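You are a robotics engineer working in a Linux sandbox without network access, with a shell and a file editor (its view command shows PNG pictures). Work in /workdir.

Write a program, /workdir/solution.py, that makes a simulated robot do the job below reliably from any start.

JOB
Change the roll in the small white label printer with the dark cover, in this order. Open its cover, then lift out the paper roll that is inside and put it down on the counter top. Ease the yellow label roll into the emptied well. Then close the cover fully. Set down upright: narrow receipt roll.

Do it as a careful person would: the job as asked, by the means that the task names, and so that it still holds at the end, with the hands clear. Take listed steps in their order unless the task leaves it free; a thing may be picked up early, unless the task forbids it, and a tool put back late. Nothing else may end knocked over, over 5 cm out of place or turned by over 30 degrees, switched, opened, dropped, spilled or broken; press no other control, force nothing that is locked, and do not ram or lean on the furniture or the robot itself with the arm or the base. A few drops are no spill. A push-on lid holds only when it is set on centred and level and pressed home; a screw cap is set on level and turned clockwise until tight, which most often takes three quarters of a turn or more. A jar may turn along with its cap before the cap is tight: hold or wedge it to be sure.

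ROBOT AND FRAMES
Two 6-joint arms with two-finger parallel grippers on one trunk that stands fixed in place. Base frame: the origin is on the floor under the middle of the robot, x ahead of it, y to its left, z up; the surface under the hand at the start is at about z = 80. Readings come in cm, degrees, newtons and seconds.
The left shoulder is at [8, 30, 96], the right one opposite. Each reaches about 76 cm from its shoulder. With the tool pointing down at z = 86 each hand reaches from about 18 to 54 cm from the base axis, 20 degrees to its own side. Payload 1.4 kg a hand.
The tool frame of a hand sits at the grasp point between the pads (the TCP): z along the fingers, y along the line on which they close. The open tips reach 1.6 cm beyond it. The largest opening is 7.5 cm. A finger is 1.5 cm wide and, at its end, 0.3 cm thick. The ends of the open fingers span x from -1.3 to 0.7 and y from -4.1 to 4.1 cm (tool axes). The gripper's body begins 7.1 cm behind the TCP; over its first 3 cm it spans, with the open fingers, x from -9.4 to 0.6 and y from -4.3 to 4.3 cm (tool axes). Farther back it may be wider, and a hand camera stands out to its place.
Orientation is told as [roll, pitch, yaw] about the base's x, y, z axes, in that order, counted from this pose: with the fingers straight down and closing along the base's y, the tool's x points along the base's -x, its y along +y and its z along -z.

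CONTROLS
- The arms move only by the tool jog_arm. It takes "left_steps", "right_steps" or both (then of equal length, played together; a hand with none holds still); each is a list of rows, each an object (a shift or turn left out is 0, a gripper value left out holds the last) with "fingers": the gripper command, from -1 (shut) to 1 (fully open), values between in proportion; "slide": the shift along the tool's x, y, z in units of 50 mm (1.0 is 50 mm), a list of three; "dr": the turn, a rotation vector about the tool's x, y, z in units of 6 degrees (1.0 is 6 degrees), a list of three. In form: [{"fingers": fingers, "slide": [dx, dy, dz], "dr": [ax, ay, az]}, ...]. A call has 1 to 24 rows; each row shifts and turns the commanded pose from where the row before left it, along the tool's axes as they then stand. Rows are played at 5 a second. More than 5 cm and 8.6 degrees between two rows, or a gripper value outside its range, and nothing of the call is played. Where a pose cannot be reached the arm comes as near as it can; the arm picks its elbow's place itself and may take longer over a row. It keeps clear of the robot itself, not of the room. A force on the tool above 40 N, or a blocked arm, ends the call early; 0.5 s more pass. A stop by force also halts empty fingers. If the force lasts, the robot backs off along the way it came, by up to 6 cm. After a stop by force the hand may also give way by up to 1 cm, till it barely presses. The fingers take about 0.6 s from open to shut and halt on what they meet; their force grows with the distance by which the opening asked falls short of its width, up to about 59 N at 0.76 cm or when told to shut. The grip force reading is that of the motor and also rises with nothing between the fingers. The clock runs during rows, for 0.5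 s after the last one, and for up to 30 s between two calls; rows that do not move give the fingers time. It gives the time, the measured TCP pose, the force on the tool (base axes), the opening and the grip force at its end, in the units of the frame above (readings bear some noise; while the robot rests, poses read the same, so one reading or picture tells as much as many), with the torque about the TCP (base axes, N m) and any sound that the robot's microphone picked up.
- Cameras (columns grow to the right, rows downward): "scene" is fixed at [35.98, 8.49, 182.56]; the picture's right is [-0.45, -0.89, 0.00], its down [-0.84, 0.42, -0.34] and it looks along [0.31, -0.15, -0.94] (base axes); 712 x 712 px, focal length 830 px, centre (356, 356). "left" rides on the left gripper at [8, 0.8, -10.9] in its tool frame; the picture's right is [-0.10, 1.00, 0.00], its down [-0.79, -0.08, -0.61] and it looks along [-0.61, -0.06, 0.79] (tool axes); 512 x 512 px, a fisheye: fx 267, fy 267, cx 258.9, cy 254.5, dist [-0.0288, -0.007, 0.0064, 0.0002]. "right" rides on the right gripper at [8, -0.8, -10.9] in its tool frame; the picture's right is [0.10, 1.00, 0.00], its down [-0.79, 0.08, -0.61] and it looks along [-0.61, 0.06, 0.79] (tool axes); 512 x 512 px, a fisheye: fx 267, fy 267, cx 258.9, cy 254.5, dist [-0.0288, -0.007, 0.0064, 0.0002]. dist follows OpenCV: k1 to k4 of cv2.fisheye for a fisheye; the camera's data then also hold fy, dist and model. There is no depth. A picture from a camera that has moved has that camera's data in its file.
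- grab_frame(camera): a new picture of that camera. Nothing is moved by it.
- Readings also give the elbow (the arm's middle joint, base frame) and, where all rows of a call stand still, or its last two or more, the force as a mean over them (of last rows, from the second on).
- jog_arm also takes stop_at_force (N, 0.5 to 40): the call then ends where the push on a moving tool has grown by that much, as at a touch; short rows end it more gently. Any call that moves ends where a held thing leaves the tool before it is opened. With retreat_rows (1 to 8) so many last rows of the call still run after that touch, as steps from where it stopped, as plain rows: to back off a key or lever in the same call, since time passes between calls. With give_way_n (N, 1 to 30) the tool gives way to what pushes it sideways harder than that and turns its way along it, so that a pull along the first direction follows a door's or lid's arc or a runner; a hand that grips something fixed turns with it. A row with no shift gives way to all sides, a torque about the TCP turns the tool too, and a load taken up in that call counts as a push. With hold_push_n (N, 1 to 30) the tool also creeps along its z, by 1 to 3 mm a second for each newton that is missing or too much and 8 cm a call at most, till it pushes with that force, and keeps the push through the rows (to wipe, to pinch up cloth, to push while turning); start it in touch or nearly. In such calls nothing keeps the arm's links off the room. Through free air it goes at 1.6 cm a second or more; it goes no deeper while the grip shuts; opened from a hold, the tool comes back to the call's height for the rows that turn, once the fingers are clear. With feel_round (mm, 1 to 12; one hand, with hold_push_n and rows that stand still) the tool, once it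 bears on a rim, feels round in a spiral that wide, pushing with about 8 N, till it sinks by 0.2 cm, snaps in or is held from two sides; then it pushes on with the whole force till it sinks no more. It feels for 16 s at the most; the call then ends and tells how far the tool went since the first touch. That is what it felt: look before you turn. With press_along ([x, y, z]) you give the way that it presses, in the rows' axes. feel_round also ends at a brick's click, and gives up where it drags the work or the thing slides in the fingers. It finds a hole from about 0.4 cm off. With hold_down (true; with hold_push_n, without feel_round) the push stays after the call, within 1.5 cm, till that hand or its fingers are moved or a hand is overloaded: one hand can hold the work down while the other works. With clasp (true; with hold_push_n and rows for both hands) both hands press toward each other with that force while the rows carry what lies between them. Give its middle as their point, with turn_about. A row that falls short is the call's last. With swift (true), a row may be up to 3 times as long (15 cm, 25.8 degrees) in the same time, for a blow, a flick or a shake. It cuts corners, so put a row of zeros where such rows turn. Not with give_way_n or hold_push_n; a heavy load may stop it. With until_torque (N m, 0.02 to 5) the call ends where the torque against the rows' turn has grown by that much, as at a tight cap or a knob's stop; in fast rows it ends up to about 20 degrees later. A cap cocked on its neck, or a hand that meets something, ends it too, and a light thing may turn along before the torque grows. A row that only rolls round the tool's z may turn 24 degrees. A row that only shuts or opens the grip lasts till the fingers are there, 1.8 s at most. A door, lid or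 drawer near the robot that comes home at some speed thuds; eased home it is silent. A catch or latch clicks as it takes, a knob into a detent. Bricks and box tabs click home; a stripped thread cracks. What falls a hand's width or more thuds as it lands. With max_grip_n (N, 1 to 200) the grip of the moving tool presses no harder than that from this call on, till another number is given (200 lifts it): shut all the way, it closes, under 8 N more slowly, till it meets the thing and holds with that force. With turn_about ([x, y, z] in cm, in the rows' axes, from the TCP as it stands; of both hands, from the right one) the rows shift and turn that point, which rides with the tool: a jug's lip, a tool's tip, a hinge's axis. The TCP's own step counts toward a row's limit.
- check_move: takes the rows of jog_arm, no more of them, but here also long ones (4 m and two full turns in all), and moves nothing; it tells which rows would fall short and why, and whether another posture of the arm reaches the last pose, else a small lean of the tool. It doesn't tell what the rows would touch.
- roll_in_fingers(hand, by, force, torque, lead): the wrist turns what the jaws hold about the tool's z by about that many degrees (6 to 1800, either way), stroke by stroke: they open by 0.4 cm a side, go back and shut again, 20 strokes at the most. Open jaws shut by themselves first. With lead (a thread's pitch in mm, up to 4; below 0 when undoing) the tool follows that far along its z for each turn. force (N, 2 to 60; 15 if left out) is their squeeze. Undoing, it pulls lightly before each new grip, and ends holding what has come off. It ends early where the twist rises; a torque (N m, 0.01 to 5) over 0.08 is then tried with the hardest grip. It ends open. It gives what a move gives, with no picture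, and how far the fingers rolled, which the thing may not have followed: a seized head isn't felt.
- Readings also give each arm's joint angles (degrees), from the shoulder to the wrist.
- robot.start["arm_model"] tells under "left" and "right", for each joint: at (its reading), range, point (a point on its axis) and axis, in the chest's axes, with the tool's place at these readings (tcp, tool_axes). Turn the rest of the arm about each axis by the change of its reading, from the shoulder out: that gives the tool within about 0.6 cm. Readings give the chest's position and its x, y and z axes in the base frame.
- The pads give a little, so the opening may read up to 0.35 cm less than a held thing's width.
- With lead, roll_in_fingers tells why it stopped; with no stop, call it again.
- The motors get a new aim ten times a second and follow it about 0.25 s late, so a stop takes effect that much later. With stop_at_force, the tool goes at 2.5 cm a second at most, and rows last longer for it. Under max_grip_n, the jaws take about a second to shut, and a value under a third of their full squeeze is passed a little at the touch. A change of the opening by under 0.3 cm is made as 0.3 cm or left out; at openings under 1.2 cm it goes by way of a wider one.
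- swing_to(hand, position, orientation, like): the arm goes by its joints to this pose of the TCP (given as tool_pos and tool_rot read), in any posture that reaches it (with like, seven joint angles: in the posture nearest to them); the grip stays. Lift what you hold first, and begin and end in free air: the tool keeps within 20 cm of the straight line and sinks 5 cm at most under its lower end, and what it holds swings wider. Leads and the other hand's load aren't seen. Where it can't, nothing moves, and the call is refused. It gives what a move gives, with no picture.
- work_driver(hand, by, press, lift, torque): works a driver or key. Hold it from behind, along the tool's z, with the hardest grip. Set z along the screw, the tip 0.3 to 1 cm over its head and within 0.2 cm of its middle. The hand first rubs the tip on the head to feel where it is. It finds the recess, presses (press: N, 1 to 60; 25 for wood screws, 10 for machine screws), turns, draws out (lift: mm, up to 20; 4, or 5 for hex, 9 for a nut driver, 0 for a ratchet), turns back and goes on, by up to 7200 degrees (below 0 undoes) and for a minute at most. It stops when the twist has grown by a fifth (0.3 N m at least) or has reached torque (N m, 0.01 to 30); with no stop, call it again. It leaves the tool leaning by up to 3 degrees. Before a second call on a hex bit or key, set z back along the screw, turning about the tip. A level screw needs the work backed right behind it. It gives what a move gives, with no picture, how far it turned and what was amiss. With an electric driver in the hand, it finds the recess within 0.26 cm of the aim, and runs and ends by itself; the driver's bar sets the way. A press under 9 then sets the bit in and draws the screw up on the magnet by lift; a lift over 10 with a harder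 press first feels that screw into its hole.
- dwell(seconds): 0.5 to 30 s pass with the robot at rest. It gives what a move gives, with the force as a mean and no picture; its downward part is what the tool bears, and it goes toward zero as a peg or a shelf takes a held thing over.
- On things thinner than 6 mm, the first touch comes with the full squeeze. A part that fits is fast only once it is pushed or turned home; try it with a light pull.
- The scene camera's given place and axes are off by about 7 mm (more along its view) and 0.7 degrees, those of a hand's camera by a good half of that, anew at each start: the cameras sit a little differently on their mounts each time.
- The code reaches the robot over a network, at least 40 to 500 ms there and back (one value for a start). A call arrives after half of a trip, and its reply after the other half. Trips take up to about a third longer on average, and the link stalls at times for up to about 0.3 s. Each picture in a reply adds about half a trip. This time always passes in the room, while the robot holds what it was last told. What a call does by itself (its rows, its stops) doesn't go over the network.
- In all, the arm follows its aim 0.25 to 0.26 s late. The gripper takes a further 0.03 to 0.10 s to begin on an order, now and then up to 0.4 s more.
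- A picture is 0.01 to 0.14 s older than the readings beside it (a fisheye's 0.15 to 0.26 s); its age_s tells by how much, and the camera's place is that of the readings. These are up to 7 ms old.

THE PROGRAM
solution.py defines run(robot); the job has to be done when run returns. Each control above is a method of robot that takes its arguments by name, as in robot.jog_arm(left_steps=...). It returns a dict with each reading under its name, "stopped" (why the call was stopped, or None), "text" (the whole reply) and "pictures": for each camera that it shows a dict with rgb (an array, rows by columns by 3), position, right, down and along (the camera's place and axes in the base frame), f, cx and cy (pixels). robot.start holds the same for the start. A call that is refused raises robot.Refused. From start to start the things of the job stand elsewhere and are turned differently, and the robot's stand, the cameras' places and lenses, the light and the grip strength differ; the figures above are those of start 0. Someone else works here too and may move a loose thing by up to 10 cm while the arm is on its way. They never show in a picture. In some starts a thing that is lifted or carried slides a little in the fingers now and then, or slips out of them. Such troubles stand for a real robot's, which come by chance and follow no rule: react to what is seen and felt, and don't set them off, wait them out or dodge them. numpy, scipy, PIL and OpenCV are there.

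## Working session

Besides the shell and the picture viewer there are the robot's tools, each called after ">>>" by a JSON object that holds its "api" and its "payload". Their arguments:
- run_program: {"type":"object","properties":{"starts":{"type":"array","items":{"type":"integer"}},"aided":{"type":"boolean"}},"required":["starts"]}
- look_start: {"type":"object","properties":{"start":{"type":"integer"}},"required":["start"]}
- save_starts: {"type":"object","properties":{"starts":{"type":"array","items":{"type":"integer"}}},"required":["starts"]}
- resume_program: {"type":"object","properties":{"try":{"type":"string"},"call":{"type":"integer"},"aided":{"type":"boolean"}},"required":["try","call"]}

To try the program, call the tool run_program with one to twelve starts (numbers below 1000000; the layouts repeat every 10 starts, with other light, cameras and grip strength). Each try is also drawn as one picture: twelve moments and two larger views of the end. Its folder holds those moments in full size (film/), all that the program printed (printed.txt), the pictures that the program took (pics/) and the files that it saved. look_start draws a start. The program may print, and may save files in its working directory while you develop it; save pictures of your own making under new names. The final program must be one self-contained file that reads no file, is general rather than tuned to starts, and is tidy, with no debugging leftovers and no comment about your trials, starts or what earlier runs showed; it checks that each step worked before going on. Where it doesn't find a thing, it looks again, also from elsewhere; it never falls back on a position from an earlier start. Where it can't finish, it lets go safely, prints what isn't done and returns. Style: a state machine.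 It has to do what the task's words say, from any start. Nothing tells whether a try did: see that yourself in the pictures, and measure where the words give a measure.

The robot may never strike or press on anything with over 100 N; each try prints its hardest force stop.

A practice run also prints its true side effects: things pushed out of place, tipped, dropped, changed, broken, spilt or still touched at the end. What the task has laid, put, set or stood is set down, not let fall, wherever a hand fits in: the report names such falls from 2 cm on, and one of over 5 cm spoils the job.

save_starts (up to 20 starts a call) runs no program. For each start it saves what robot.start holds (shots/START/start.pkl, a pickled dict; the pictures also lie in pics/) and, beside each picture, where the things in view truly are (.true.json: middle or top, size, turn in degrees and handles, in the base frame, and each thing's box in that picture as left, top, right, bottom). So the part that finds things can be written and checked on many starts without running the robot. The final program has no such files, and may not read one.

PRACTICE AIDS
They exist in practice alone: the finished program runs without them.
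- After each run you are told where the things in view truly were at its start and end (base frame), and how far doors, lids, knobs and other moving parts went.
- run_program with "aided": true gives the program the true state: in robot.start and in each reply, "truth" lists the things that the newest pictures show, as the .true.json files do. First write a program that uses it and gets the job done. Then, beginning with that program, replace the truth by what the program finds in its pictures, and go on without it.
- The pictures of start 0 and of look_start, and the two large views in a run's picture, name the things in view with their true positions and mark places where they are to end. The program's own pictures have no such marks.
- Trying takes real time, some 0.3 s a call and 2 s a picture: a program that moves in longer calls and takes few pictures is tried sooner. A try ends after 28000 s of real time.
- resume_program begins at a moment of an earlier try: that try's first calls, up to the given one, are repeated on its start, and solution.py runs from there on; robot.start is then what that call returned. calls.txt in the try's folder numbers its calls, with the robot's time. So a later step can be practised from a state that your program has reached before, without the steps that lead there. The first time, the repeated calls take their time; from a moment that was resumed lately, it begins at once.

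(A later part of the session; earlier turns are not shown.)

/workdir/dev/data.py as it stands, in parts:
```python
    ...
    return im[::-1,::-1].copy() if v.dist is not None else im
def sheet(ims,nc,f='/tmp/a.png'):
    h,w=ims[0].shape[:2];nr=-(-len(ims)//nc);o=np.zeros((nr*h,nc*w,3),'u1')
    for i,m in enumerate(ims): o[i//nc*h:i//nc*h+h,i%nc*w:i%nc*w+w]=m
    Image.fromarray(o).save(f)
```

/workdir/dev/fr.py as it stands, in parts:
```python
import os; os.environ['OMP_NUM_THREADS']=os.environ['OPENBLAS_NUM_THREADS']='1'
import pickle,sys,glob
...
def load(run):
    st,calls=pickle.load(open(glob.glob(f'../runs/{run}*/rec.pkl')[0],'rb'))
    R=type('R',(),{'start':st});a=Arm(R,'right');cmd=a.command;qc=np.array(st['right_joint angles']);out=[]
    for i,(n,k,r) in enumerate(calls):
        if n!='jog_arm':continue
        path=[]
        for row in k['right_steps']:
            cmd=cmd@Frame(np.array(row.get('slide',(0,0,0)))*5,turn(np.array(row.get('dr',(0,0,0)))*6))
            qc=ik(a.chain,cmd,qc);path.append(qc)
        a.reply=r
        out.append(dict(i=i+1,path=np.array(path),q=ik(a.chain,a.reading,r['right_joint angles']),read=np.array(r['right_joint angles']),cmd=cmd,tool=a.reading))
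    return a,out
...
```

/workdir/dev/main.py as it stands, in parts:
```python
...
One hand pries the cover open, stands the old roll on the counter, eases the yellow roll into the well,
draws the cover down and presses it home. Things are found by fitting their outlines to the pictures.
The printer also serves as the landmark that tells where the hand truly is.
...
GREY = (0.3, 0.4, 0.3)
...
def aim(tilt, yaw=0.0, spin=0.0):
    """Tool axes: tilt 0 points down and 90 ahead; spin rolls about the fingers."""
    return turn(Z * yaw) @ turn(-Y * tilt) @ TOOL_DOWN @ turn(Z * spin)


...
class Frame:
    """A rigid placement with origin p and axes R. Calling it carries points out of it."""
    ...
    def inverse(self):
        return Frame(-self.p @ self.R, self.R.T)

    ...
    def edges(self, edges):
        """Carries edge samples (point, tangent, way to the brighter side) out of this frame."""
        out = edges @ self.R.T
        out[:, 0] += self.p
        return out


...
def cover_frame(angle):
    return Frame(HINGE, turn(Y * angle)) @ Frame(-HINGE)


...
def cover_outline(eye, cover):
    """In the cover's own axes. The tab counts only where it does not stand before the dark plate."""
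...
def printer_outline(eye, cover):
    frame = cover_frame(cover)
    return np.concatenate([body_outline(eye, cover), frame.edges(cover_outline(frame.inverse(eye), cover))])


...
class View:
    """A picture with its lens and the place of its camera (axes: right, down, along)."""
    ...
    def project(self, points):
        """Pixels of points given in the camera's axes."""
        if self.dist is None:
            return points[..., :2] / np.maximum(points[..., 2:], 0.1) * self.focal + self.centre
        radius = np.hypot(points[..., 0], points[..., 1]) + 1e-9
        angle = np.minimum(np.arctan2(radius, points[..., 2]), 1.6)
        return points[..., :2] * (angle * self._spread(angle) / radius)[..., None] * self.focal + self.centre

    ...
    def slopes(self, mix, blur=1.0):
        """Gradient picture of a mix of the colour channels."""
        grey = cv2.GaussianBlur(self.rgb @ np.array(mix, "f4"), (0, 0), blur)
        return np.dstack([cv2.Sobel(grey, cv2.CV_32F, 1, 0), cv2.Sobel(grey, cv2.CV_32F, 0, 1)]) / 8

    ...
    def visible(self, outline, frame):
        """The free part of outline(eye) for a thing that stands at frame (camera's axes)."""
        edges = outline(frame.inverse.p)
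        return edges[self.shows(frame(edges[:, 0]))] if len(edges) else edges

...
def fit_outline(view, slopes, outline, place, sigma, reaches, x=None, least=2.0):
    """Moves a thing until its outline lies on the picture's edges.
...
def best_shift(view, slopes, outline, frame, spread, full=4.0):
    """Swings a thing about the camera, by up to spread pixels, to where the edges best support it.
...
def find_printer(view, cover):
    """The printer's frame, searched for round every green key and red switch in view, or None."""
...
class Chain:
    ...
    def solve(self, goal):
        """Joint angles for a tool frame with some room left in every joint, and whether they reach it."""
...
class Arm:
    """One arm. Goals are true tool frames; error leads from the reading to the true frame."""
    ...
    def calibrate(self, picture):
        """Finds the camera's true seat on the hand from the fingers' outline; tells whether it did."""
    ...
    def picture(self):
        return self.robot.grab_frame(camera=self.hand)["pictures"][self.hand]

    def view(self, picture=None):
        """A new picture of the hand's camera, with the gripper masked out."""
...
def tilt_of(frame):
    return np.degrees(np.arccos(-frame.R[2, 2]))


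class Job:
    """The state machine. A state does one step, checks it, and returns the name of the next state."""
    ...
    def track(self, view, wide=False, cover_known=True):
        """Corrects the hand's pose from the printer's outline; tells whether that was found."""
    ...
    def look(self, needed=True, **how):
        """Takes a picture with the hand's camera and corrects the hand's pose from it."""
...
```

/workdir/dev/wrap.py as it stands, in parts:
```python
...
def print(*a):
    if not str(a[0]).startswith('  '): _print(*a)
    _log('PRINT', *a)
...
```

>>> {"api": "run_program", "payload": {"starts": [1], "aided": true}}

```text
start 1: the program ran to its end; ended at 46 s after 33 calls; force stops 0; side effects: none; picture: runs/014_start1/film.png
truly, at the start (base frame, cm): label printer lid middle [60.6, -20.6, 92.2], turned to -0.0 degrees (shut 0.0, open 79.0); narrow receipt roll middle [62.0, -20.6, 88.2], turned 90.0 degrees; sales counter top top [54.5, 20.0, 80.0], turned -90.0 degrees; yellow label roll middle [44.7, -31.5, 82.2], turned 144.0 degrees; label printer well top [62.0, -20.6, 86.0], turned -90.0 degrees; bundle of void invoices middle [33.5, 32.0, 80.3], turned -90.0 degrees; label printer print key middle [55.8, -31.4, 91.7], slid to -0.0 (shut 0.0, open 0.4); label printer middle [62.0, -25.0, 85.5], turned -90.0 degrees; banknote counter start key middle [59.3, 47.6, 95.7], slid to -0.0 (shut 0.0, open 0.4); label printer power switch middle [67.5, -32.9, 91.5], turned to -7.0 degrees (shut -7.0, open 7.0); wad of banknotes middle [32.5, 58.0, 80.5], turned -90.0 degrees; uv note checker middle [66.8, 30.0, 87.0], turned -90.0 degrees; uv note checker power switch middle [69.7, 23.0, 94.5], turned to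 -7.0 degrees (shut -7.0, open 7.0); receipt printer lid middle [66.1, 6.9, 90.2], turned to -0.0 degrees (shut 0.0, open 79.0); receipt printer print key middle [62.3, -2.9, 89.7], slid to -0.0 (shut 0.0, open 0.4); fresh ribbon cassette middle [30.5, -64.0, 81.4], turned -90.0 degrees
truly, at the end (base frame, cm): label printer lid middle [67.8, -20.5, 98.7], turned to 87.4 degrees (shut 0.0, open 79.0); narrow receipt roll middle [62.0, -20.5, 88.2], turned 90.0 degrees; sales counter top top [54.5, 20.0, 80.0], turned -90.0 degrees; yellow label roll middle [44.7, -31.5, 82.2], turned 144.0 degrees; label printer well top [62.0, -20.5, 86.0], turned -90.0 degrees; bundle of void invoices middle [33.5, 32.0, 80.3], turned -90.0 degrees; label printer print key middle [55.8, -31.4, 91.7], slid to -0.0 (shut 0.0, open 0.4); label printer middle [62.0, -25.0, 85.5], turned -90.0 degrees; banknote counter start key middle [59.3, 47.6, 95.7], slid to -0.0 (shut 0.0, open 0.4); label printer power switch middle [67.5, -32.9, 91.5], turned to -7.0 degrees (shut -7.0, open 7.0); wad of banknotes middle [32.5, 58.0, 80.5], turned -90.0 degrees; uv note checker middle [66.8, 30.0, 87.0], turned -90.0 degrees; receipt printer print key middle [62.3, -2.9, 89.7], slid to -0.0 (shut 0.0, open 0.4); uv note checker power switch middle [69.7, 23.0, 94.5], turned to -7.0 degrees (shut -7.0, open 7.0); receipt printer lid middle [66.1, 6.9, 90.2], turned to -0.0 degrees (shut 0.0, open 79.0); receipt printer power switch middle [72.0, -4.4, 89.5], turned to -7.0 degrees (shut -7.0, open 7.0)
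truly, parts that move: label printer lid turns from 0 (shut) to 79 (open) degrees: -0 at the start, -0 to 88 on the way, 87.4 at the end; label printer print key slides from 0 (shut) to 4 (open) mm: -0 at the start, -0 to -0 on the way, -0 at the end; banknote counter start key slides from 0 (shut) to 4 (open) mm: -0 at the start, -0 to -0 on the way, -0 at the end; label printer power switch turns from -7 (shut) to 7 (open) degrees: -7 at the start, -7 to -7 on the way, -7 at the end; uv note checker power switch turns from -7 (shut) to 7 (open) degrees: -7 at the start, -7 to -7 on the way, -7 at the end; receipt printer lid turns from 0 (shut) to 79 (open) degrees: -0 at the start, -0 to -0 on the way, -0 at the end; receipt printer print key slides from 0 (shut) to 4 (open) mm: -0 at the start, -0 to -0 on the way, -0 at the end; receipt printer power switch turns from -7 (shut) to 7 (open) degrees: -7 at the start, -7 to -7 on the way, -7 at the end
```

```bash
cd /workdir && cat runs/014_start1/out.txt | cut -c1-130 | sed 's/W\[.*lid/lid/'; ls runs/014_start1/pics | grep scene
```

```text
== survey 0 t 0 P[62.0,-25.0,85.5]/0.0 lid -0.0
  spot 0 yellow roll scene True 0.93/80 [-17.1 -11.2 -8.9] up true [-17.3 -10.9 -8.8] tilt 0
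    mv 1 tcp [-23.3 -12.2 4.2] tilt 1 miss [0.2 -0.0 0.1] dev [-0.1 0.0 -0.6] lag [0.0 0.0 0.0] w 7.49 F [ 0  0 -2] 
    mv 2 tcp [-16.0 -1.9 13.8] tilt 45 miss [-0.0 -0.1 0.2] dev [-0.0 0.1 -0.5] lag [0.0 0.0 0.0] w 7.49 F [4 0 3] 
  track 3 True 0.98/227 [1.0 1.9 -1.4 1.7 4.8 -4.2]
  track 4 True 0.97/226 [1.1 1.9 -1.4 1.8 4.7 -4.3]
== pry_cover 4 t 4.1 P[62.0,-25.0,85.5]/0.0 lid -0.0
    mv 5 tcp [-15.9 -0.1 7.8] tilt 70 miss [-0.1 0.1 0.2] dev [0.1 -0.1 0.2] lag [0.0 0.0 0.0] w 0.0 F [-1 -1  3] 
  track 6 True 0.87/121 [2.2 1.9 -2.1 3.6 5.3 -2.6]
    mv 7 tcp [-13.9 0.1 2.4] tilt 82 miss [-0.1 -0.1 0.0] dev [0.3 0.1 0.3] lag [0.0 0.0 0.0] w 0.0 F [-1 -2  3] 
  track 8 True 0.94/102 [2.8 1.9 -2.3 4.0 5.0 -1.5]
    mv 9 tcp [-10.2 0.0 1.9] tilt 82 miss [0.0 -0.0 -0.0] dev [-0.2 0.2 0.5] lag [0.0 0.0 0.0] w 0.0 F [-2 -1  2] 
  track 10 True 0.94/96 [2.7 1.9 -2.2 4.2 4.9 -0.9]
    mv 11 tcp [-7.9 0.0 1.1] tilt 82 miss [0.0 -0.0 -0.0] dev [-0.1 0.0 0.6] lag [0.0 0.0 0.0] w 0.0 F [-3  1  3] 
  track 12 True 0.85/80 [2.7 1.9 -2.2 4.7 5.0 -0.7]
    mv 13 tcp [-7.9 -0.0 1.3] tilt 82 miss [0.0 0.0 0.2] dev [-0.1 -0.0 -0.4] lag [0.0 0.0 0.0] w 1.4 F [ 2  0 -4] 
    mv 14 tcp [-7.7 -0.2 2.7] tilt 82 miss [-0.0 0.2 0.1] dev [-0.1 -0.2 -0.5] lag [0.0 0.0 0.0] w 4.19 F [-1  1 -2] 
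  track 15 True 0.92/88 [2.6 2.0 -2.2 4.4 5.1 -1.1]
  cover 11.3 0.77/44 P[62.0,-25.0,85.5]/0.0 lid 11.4
== swing_cover 16 t 18.3 P[62.0,-25.0,85.5]/0.0 lid 11.4
    mv 17 tcp [-7.8 0.0 2.7] tilt 82 miss [0.1 -0.0 0.1] dev [-0.1 -0.2 -0.5] lag [0.0 0.0 0.0] w 0.0 F [-1  0 -3] 
    mv 18 tcp [-7.6 -0.0 4.4] tilt 80 miss [-0.0 0.0 0.1] dev [-0.1 0.0 -0.5] lag [0.0 0.0 0.0] w 0.0 F [ 1  2 -5] 
P[62.0,-25.0,85.5]/0.0 lid 11.4
    mv 19 tcp [-7.2 -0.1 5.5] tilt 78 miss [0.3 0.1 1.2] dev [-0.7 -0.0 -3.9] lag [0.0 0.0 0.0] w 0.0 F [-3  0 -6] 
P[62.0,-25.0,85.5]/0.0 lid 13.2
PRINT    swing 19 13.0 3.3
    mv 20 tcp [-6.7 -0.0 6.7] tilt 80 miss [-0.0 0.0 0.3] dev [-0.4 0.0 -4.5] lag [0.0 0.0 0.0] w 0.0 F [-1  0 -7] 
P[62.0,-25.0,85.5]/0.0 lid 18.9
PRINT    swing 21 19.7 3.5
    mv 21 tcp [-6.0 -0.1 7.9] tilt 79 miss [0.1 0.1 0.3] dev [-0.5 0.1 -4.7] lag [0.0 0.0 0.0] w 0.0 F [-1  0 -6] 
P[62.0,-25.0,85.5]/0.0 lid 25.1
PRINT    swing 28 26.1 3.8
    mv 22 tcp [-5.0 -0.1 9.1] tilt 80 miss [-0.0 0.1 0.2] dev [-0.4 0.1 -4.5] lag [0.0 0.0 0.0] w 0.0 F [-1  0 -5] 
P[62.0,-25.0,85.5]/0.0 lid 32.8
PRINT    swing 34 33.6 3.9
    mv 23 tcp [-3.9 -0.2 10.2] tilt 80 miss [0.0 0.2 0.2] dev [-0.6 0.2 -3.8] lag [0.0 0.0 0.0] w 0.0 F [-5  0 -3] 
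P[62.0,-25.0,85.5]/0.0 lid 40.1
PRINT    swing 42 40.7 4.1
    mv 24 tcp [-2.8 -0.1 11.1] tilt 80 miss [0.2 0.1 0.3] dev [-0.8 0.2 -3.5] lag [0.0 0.0 0.0] w 0.0 F [-6  0 -3] 
P[62.0,-25.0,85.5]/0.0 lid 46.9
PRINT    swing 49 47.2 4.4
    mv 25 tcp [-1.4 -0.2 12.4] tilt 81 miss [-0.1 0.2 -0.4] dev [-0.5 0.3 -2.7] lag [0.0 0.0 0.0] w 0.0 F [-6  0 -2] 
P[62.0,-25.0,85.5]/0.0 lid 56.5
PRINT    swing 55 56.4 4.2
    mv 26 tcp [0.5 -0.2 13.0] tilt 80 miss [-0.1 0.2 -0.3] dev [-0.5 0.4 -1.9] lag [0.0 0.0 0.0] w 0.0 F [-6 -1 -1] 
P[62.0,-25.0,85.5]/0.0 lid 65.3
PRINT    swing 64 65.3 4.0
    mv 27 tcp [2.4 -0.2 13.4] tilt 81 miss [-0.1 0.2 -0.2] dev [-0.5 0.4 -1.1] lag [0.0 0.0 0.0] w 0.0 F [-7  0  0] 
P[62.0,-25.0,85.5]/0.0 lid 74.0
PRINT    swing 73 73.9 3.9
    mv 28 tcp [4.2 -0.2 13.4] tilt 80 miss [-0.1 0.2 -0.1] dev [-0.4 0.4 -0.3] lag [0.0 0.0 0.0] w 0.0 F [-9 -1 -1] 
P[62.0,-25.0,85.5]/0.0 lid 82.5
PRINT    swing 82 82.3 3.8
    mv 29 tcp [5.9 -0.2 13.3] tilt 80 miss [0.1 0.2 -0.2] dev [-0.5 0.3 0.5] lag [0.0 0.0 0.0] w 0.0 F [-8  0  0] 
P[62.1,-25.0,85.7]/0.0 lid 88.0
PRINT    swing 90 90.0 3.9
    mv 30 tcp [7.4 -0.2 13.3] tilt 81 miss [0.1 0.2 -0.5] dev [-0.5 0.4 1.6] lag [0.0 0.0 0.0] w 0.0 F [-9  0  2] 
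P[62.5,-25.0,86.2]/0.0 lid 88.0
PRINT    swing 98 97.2 4.0
    mv 31 tcp [7.9 -0.2 13.2] tilt 81 miss [0.0 0.2 -0.6] dev [-0.4 0.3 1.9] lag [0.0 0.0 0.0] w 0.0 F [-10  -2   2] 
P[62.6,-25.0,86.3]/0.0 lid 88.0
PRINT    swing 100 99.4 4.1
    mv 32 tcp [-16.2 -2.1 13.7] tilt 44 miss [0.2 0.1 0.3] dev [-0.1 -0.1 0.0] lag [0.0 0.0 0.0] w 7.49 F [-1 -1 -1] 
P[62.0,-25.0,85.5]/0.0 lid 87.4
  track 33 True 0.99/185 [1.1 1.9 -1.4 2.3 4.4 -3.8]
  cover 78.7 0.52/34 P[62.0,-25.0,85.5]/0.0 lid 87.4
END P[62.0,-25.0,85.5]/0.0 lid 87.4 cpu 2 calls 33
000_scene.json
000_scene.png
019_scene.json
019_scene.png
```

```bash
cd /workdir/dev && cat > /tmp/p.py <<'E'
import sys; sys.path.insert(0,'/workdir/dev')
import pickle
from main import *
st,calls=pickle.load(open('../runs/014_start1/rec.pkl','rb'))
v=View(calls[15][2]['pictures']['scene']);P=find_printer(View(st['pictures']['scene']),0)
tool=P@Frame((-7.7,-0.2,2.7),aim(82,0,90))
S=6
c=v.project(v.frame.inverse(tool((-4,0,-5))[None]))[0].astype(int);x0,y0=c-80
im=cv2.resize(calls[15][2]['pictures']['scene']['rgb'][y0:y0+160,x0:x0+160],None,fx=S,fy=S,interpolation=cv2.INTER_CUBIC)
im=(255*(im/255.)**.6).astype('u1').copy()
sy=1 if tool.R[2,1]>0 else -1
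for x in range(-12,3,2):
  for z in range(-12,3,2):
    p=(v.project(v.frame.inverse(tool((x,sy*2.2,z))[None]))[0]-[x0,y0]+.5)*S
    cv2.circle(im,tuple(p.astype(int)),2,(255,0,0),-1)
    if x==2 or z==2: cv2.putText(im,'%d,%d'%(x,z),tuple(p.astype(int)),0,.4,(0,0,255))
cv2.imwrite('/tmp/a.png',im[...,::-1])
E
python /tmp/p.py
```

```text
(no output)
```

View /tmp/a.png

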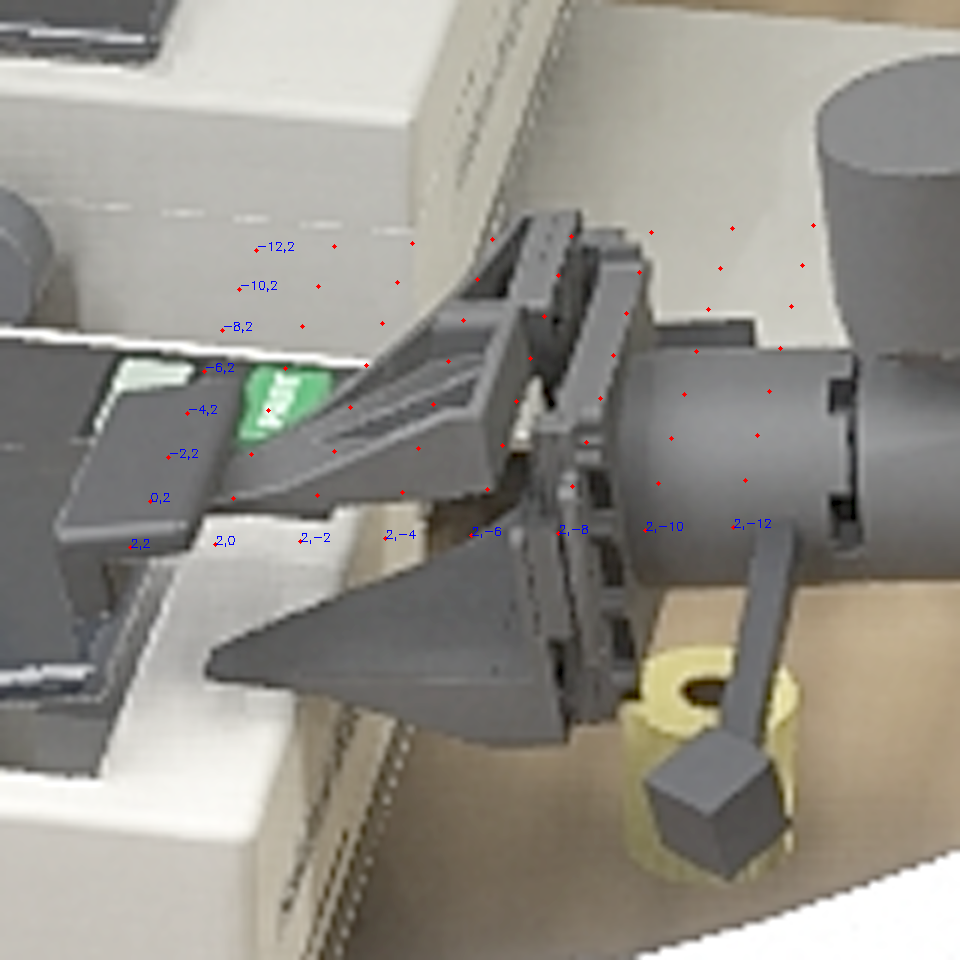

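```bash
cd /workdir/dev && cat > rep.py <<'E'
import os; os.environ['OMP_NUM_THREADS']=os.environ['OPENBLAS_NUM_THREADS']='1'
import pickle,sys,glob,main
from main import *
np.set_printoptions(precision=2,suppress=True,linewidth=220)
def replay(run):
    "yields (call no, job, picture, truth) with the job's pose tracked"
    st,calls=pickle.load(open(glob.glob(f'../runs/{run}*/rec.pkl')[0],'rb'))
    R=type('R',(),{'start':st});j=Job(R);j.printer=find_printer(View(st['pictures']['scene']),0)
    j.arm=a=Arm(R,'right');a.calibrate(st['pictures']['right']);T={t['name']:t for t in st.get('truth',[])};first=True
    for i,(n,k,r) in enumerate(calls):
        for t in r.get('truth',[]):T[t['name']]=t
        if n=='jog_arm':a.reply=r
        elif n=='grab_frame' and k['camera']=='right':
            pic=r['pictures']['right'];j.cover=T['label printer lid']['now'] if T else 0
            a.picture=lambda:pic
            ok=j.track(a.view(),wide=first) or j.track(a.view(),wide=True);first=False
            yield i+1,j,pic,T,ok
def paint(view,edges,img=None,col=(0,255,0)):
    S=2
    if img is None: img=cv2.resize((255*(view.rgb/255)**.6).astype('u1'),None,fx=S,fy=S,interpolation=cv2.INTER_CUBIC)
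    for p in view.project(edges[:,0]): cv2.circle(img,tuple(((p+.5)*S).astype(int)),1,col,-1)
    return img
E
cat > t7.py <<'E'
from rep import *
def meas(j,view):
    seen, coarse = view.frame.inverse @ j.printer, view.slopes(GREY, 1.5)
    def support(angle): return best_shift(view, coarse, lambda eye: cover_outline(eye, angle), seen @ cover_frame(angle), 0)[0]
    guess = max(np.arange(0.0, 89.0), key=support)
    x, share, n = fit_outline(view, view.slopes(GREY), lambda eye: cover_outline(eye, guess), lambda x: seen @ cover_frame(guess + x[0]), (8,), (4, 3, 2,2))
    return guess,round(guess+x[0],1),round(share,2),n
ims=[]
for run in sys.argv[1:]:
    for i,j,pic,T,ok in replay(run):
        if not ok: continue
        true=j.cover;v=j.look(needed=False,cover_known=False)
        print(run,i,j.printer.inverse(j.arm.tool.p).round(0),round(tilt_of(j.arm.tool)),'true',true,*meas(j,v))
        if (run,i) in (('013',30),('014',33),('013',87)):
            seen=v.frame.inverse@j.printer;e=seen.edges(printer_outline(seen.inverse.p,true));c=(v.project(seen((3,0,5))[None])[0]*2).astype(int)
            ims.append(cv2.resize(paint(v,e)[::-1,::-1][1024-c[1]-150:1024-c[1]+150,1024-c[0]-150:1024-c[0]+150],None,fx=2,fy=2))
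cv2.imwrite('/tmp/a.png',np.hstack(ims)[...,::-1])
E
python t7.py 011 013 014
```

```text
011 3 [-17.  -2.  13.] 42 true -0.0 0.0 -0.3 0.94 51
011 4 [-17.  -2.  13.] 42 true -0.0 0.0 -0.2 0.94 51
011 6 [-16.  -0.   8.] 70 true -0.0 0.0 -0.6 0.75 39
011 9 [-14.  -0.   2.] 83 true -0.0 0.0 0.2 0.81 38
011 11 [-11.   0.   1.] 82 true -0.0 0.0 0.2 0.76 34
011 14 [-8.  0.  1.] 82 true -0.0 0.0 -0.3 0.73 30
011 17 [-8. -0.  3.] 82 true 11.6 12.0 12.0 0.51 29
011 27 [-18.  -5.  14.] 45 true 65.3 63.0 62.7 0.73 46
013 3 [-17.  -2.  14.] 43 true -0.0 0.0 -0.1 0.93 50
013 4 [-17.  -2.  14.] 43 true -0.0 0.0 -0.1 0.93 50
013 6 [-16.  -0.   8.] 70 true -0.0 0.0 -0.8 0.79 42
013 9 [-14.  -0.   2.] 81 true -0.0 0.0 0.2 0.74 37
013 12 [-10.   0.   2.] 82 true -0.0 0.0 -0.0 0.7 30
013 14 [-8.  0.  1.] 82 true -0.0 0.0 -0.0 0.68 28
013 17 [-8. -0.  3.] 82 true 11.1 11.0 11.5 0.49 28
013 30 [-16.  -2.  14.] 45 true 76.8 70.0 71.7 0.74 49
013 32 [-4.  0.  9.] 44 true 76.8 78.0 77.4 0.74 35
013 34 [-1.  0.  5.] 44 true 76.8 53.0 52.6 0.1 2
013 43 [-19.   9.  -2.] 43 true 83.1 88.0 84.4 0.64 25
013 50 [-22.  10.   1.] 42 true 83.1 78.0 82.7 0.61 23
013 51 [-22.  10.   1.] 42 true 83.1 78.0 82.5 0.61 23
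013 54 [-24.   0.   7.] 20 true 83.1 70.0 75.7 0.62 18
013 56 [-31.  -8.   1.] 45 true 83.1 85.0 85.5 0.7 51
013 58 [-25.  -9.  -4.] 45 true 83.1 83.0 81.6 0.91 32
013 63 [-5.  0.  8.] 44 true 83.1 80.0 83.7 0.61 27
013 67 [1. 0. 7.] 47 true 83.1 86.0 84.2 0.42 13
013 77 [ 0. -0.  6.] 45 true 83.1 84.0 84.2 0.52 15
013 79 [-11.  -3.   9.] 43 true 83.1 80.0 85.0 0.79 45
013 87 [-9. -0.  3.] 49 true 88.0 88.0 83.7 0.6 12
014 3 [-15.   0.  12.] 40 true -0.0 0.0 -0.1 0.94 51
014 4 [-15.   0.  12.] 40 true -0.0 0.0 -0.1 0.94 51
014 6 [-15.  -0.   7.] 69 true -0.0 0.0 -0.7 0.77 41
014 8 [-13.   0.   2.] 82 true -0.0 0.0 0.2 0.81 39
014 10 [-10.   0.   2.] 82 true -0.0 0.0 0.1 0.77 34
014 12 [-8.  0.  1.] 82 true -0.0 0.0 0.0 0.52 22
014 15 [-8. -0.  3.] 82 true 11.4 11.0 11.2 0.77 44
014 33 [-18.  -2.  14.] 45 true 87.4 76.0 86.0 0.59 40
```

View /tmp/a.png

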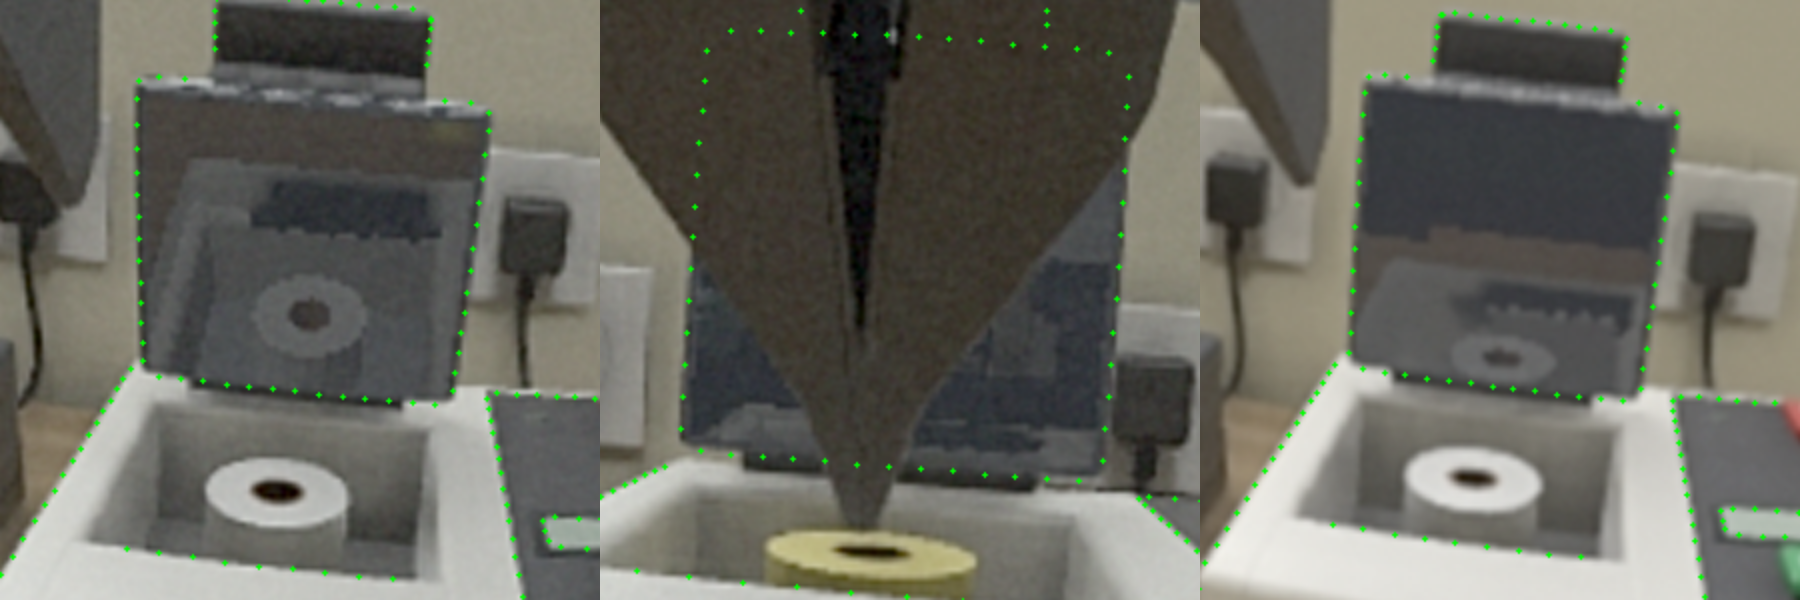

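```bash
cd /workdir/dev && cat > t8.py <<'E'
from rep import *
st=pickle.load(open('../shots/2/start.pkl','rb'));R=type('R',(),{'start':st});a=Arm(R,'right');c=a.chain;c.limits[0,2]=5
print(c.points,c.tool.p)
P=np.array([72,-10.55,91])
for name,pt,tilts in (('well bottom',(0.3,0,-1.2),(50,54,58,62,66)),('above',(0.3,0,4.5),(58,62,66,70,74)),('tabtop',(5,0,14.6),(74,78,82,86,90,94)),('plate top',(3,0,12.4),(70,74,78,82,86,90)),('latch',(-7,0,6),(40,45,50,55))):
  for yaw in (0,16):
    o=[]
    for t in tilts:
        q,ok=c.solve(Frame(P+pt,aim(t,yaw)));o.append('%d:%s'%(t,int(q[2]) if ok else '-'))
    print(name,yaw,*o)
E
python t8.py
```

```text
[[  6.   -30.    91.89]
 [  8.   -29.99  95.98]
 [ 19.89 -29.92 119.55]
 [ 44.1  -29.78 112.46]
 [ 48.08 -29.76 105.08]
 [ 44.15 -29.76 101.53]] [ 39.82 -29.72  88.4 ]
well bottom 0 50:- 54:- 58:34 62:46 66:55
well bottom 16 50:- 54:21 58:41 62:52 66:59
above 0 58:- 62:33 66:46 70:55 74:61
above 16 58:19 62:41 66:52 70:59 74:66
tabtop 0 74:- 78:- 82:- 86:29 90:39 94:45
tabtop 16 74:- 78:- 82:24 86:38 90:46 94:51
plate top 0 70:- 74:- 78:35 82:45 86:52 90:57
plate top 16 70:- 74:29 78:42 82:51 86:57 90:61
latch 0 40:- 45:21 50:46 55:59
latch 16 40:- 45:33 50:52 55:64
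```

```bash
cd /workdir/dev && cat > t9.py <<'E'
from rep import *
ims=[]
for i,j,pic,T,ok in replay('013'):
    if i in (43,58,63,67):
        v=j.arm.view();n='narrow receipt roll' if i==43 else 'yellow label roll'
        f=v.frame.inverse@Frame(np.array(T[n]['centre'])+j.printer.p-(67,-15.55,91))
        im=paint(v,f.edges(v.visible(roll_outline,f)))
        im[cv2.resize(v.free,None,fx=2,fy=2)==0,2]+=40
        ims.append(im[::-1,::-1][250:950,260:760])
cv2.imwrite('/tmp/a.png',np.hstack(ims)[...,::-1])
E
python t9.py
```

```text
(no output)
```

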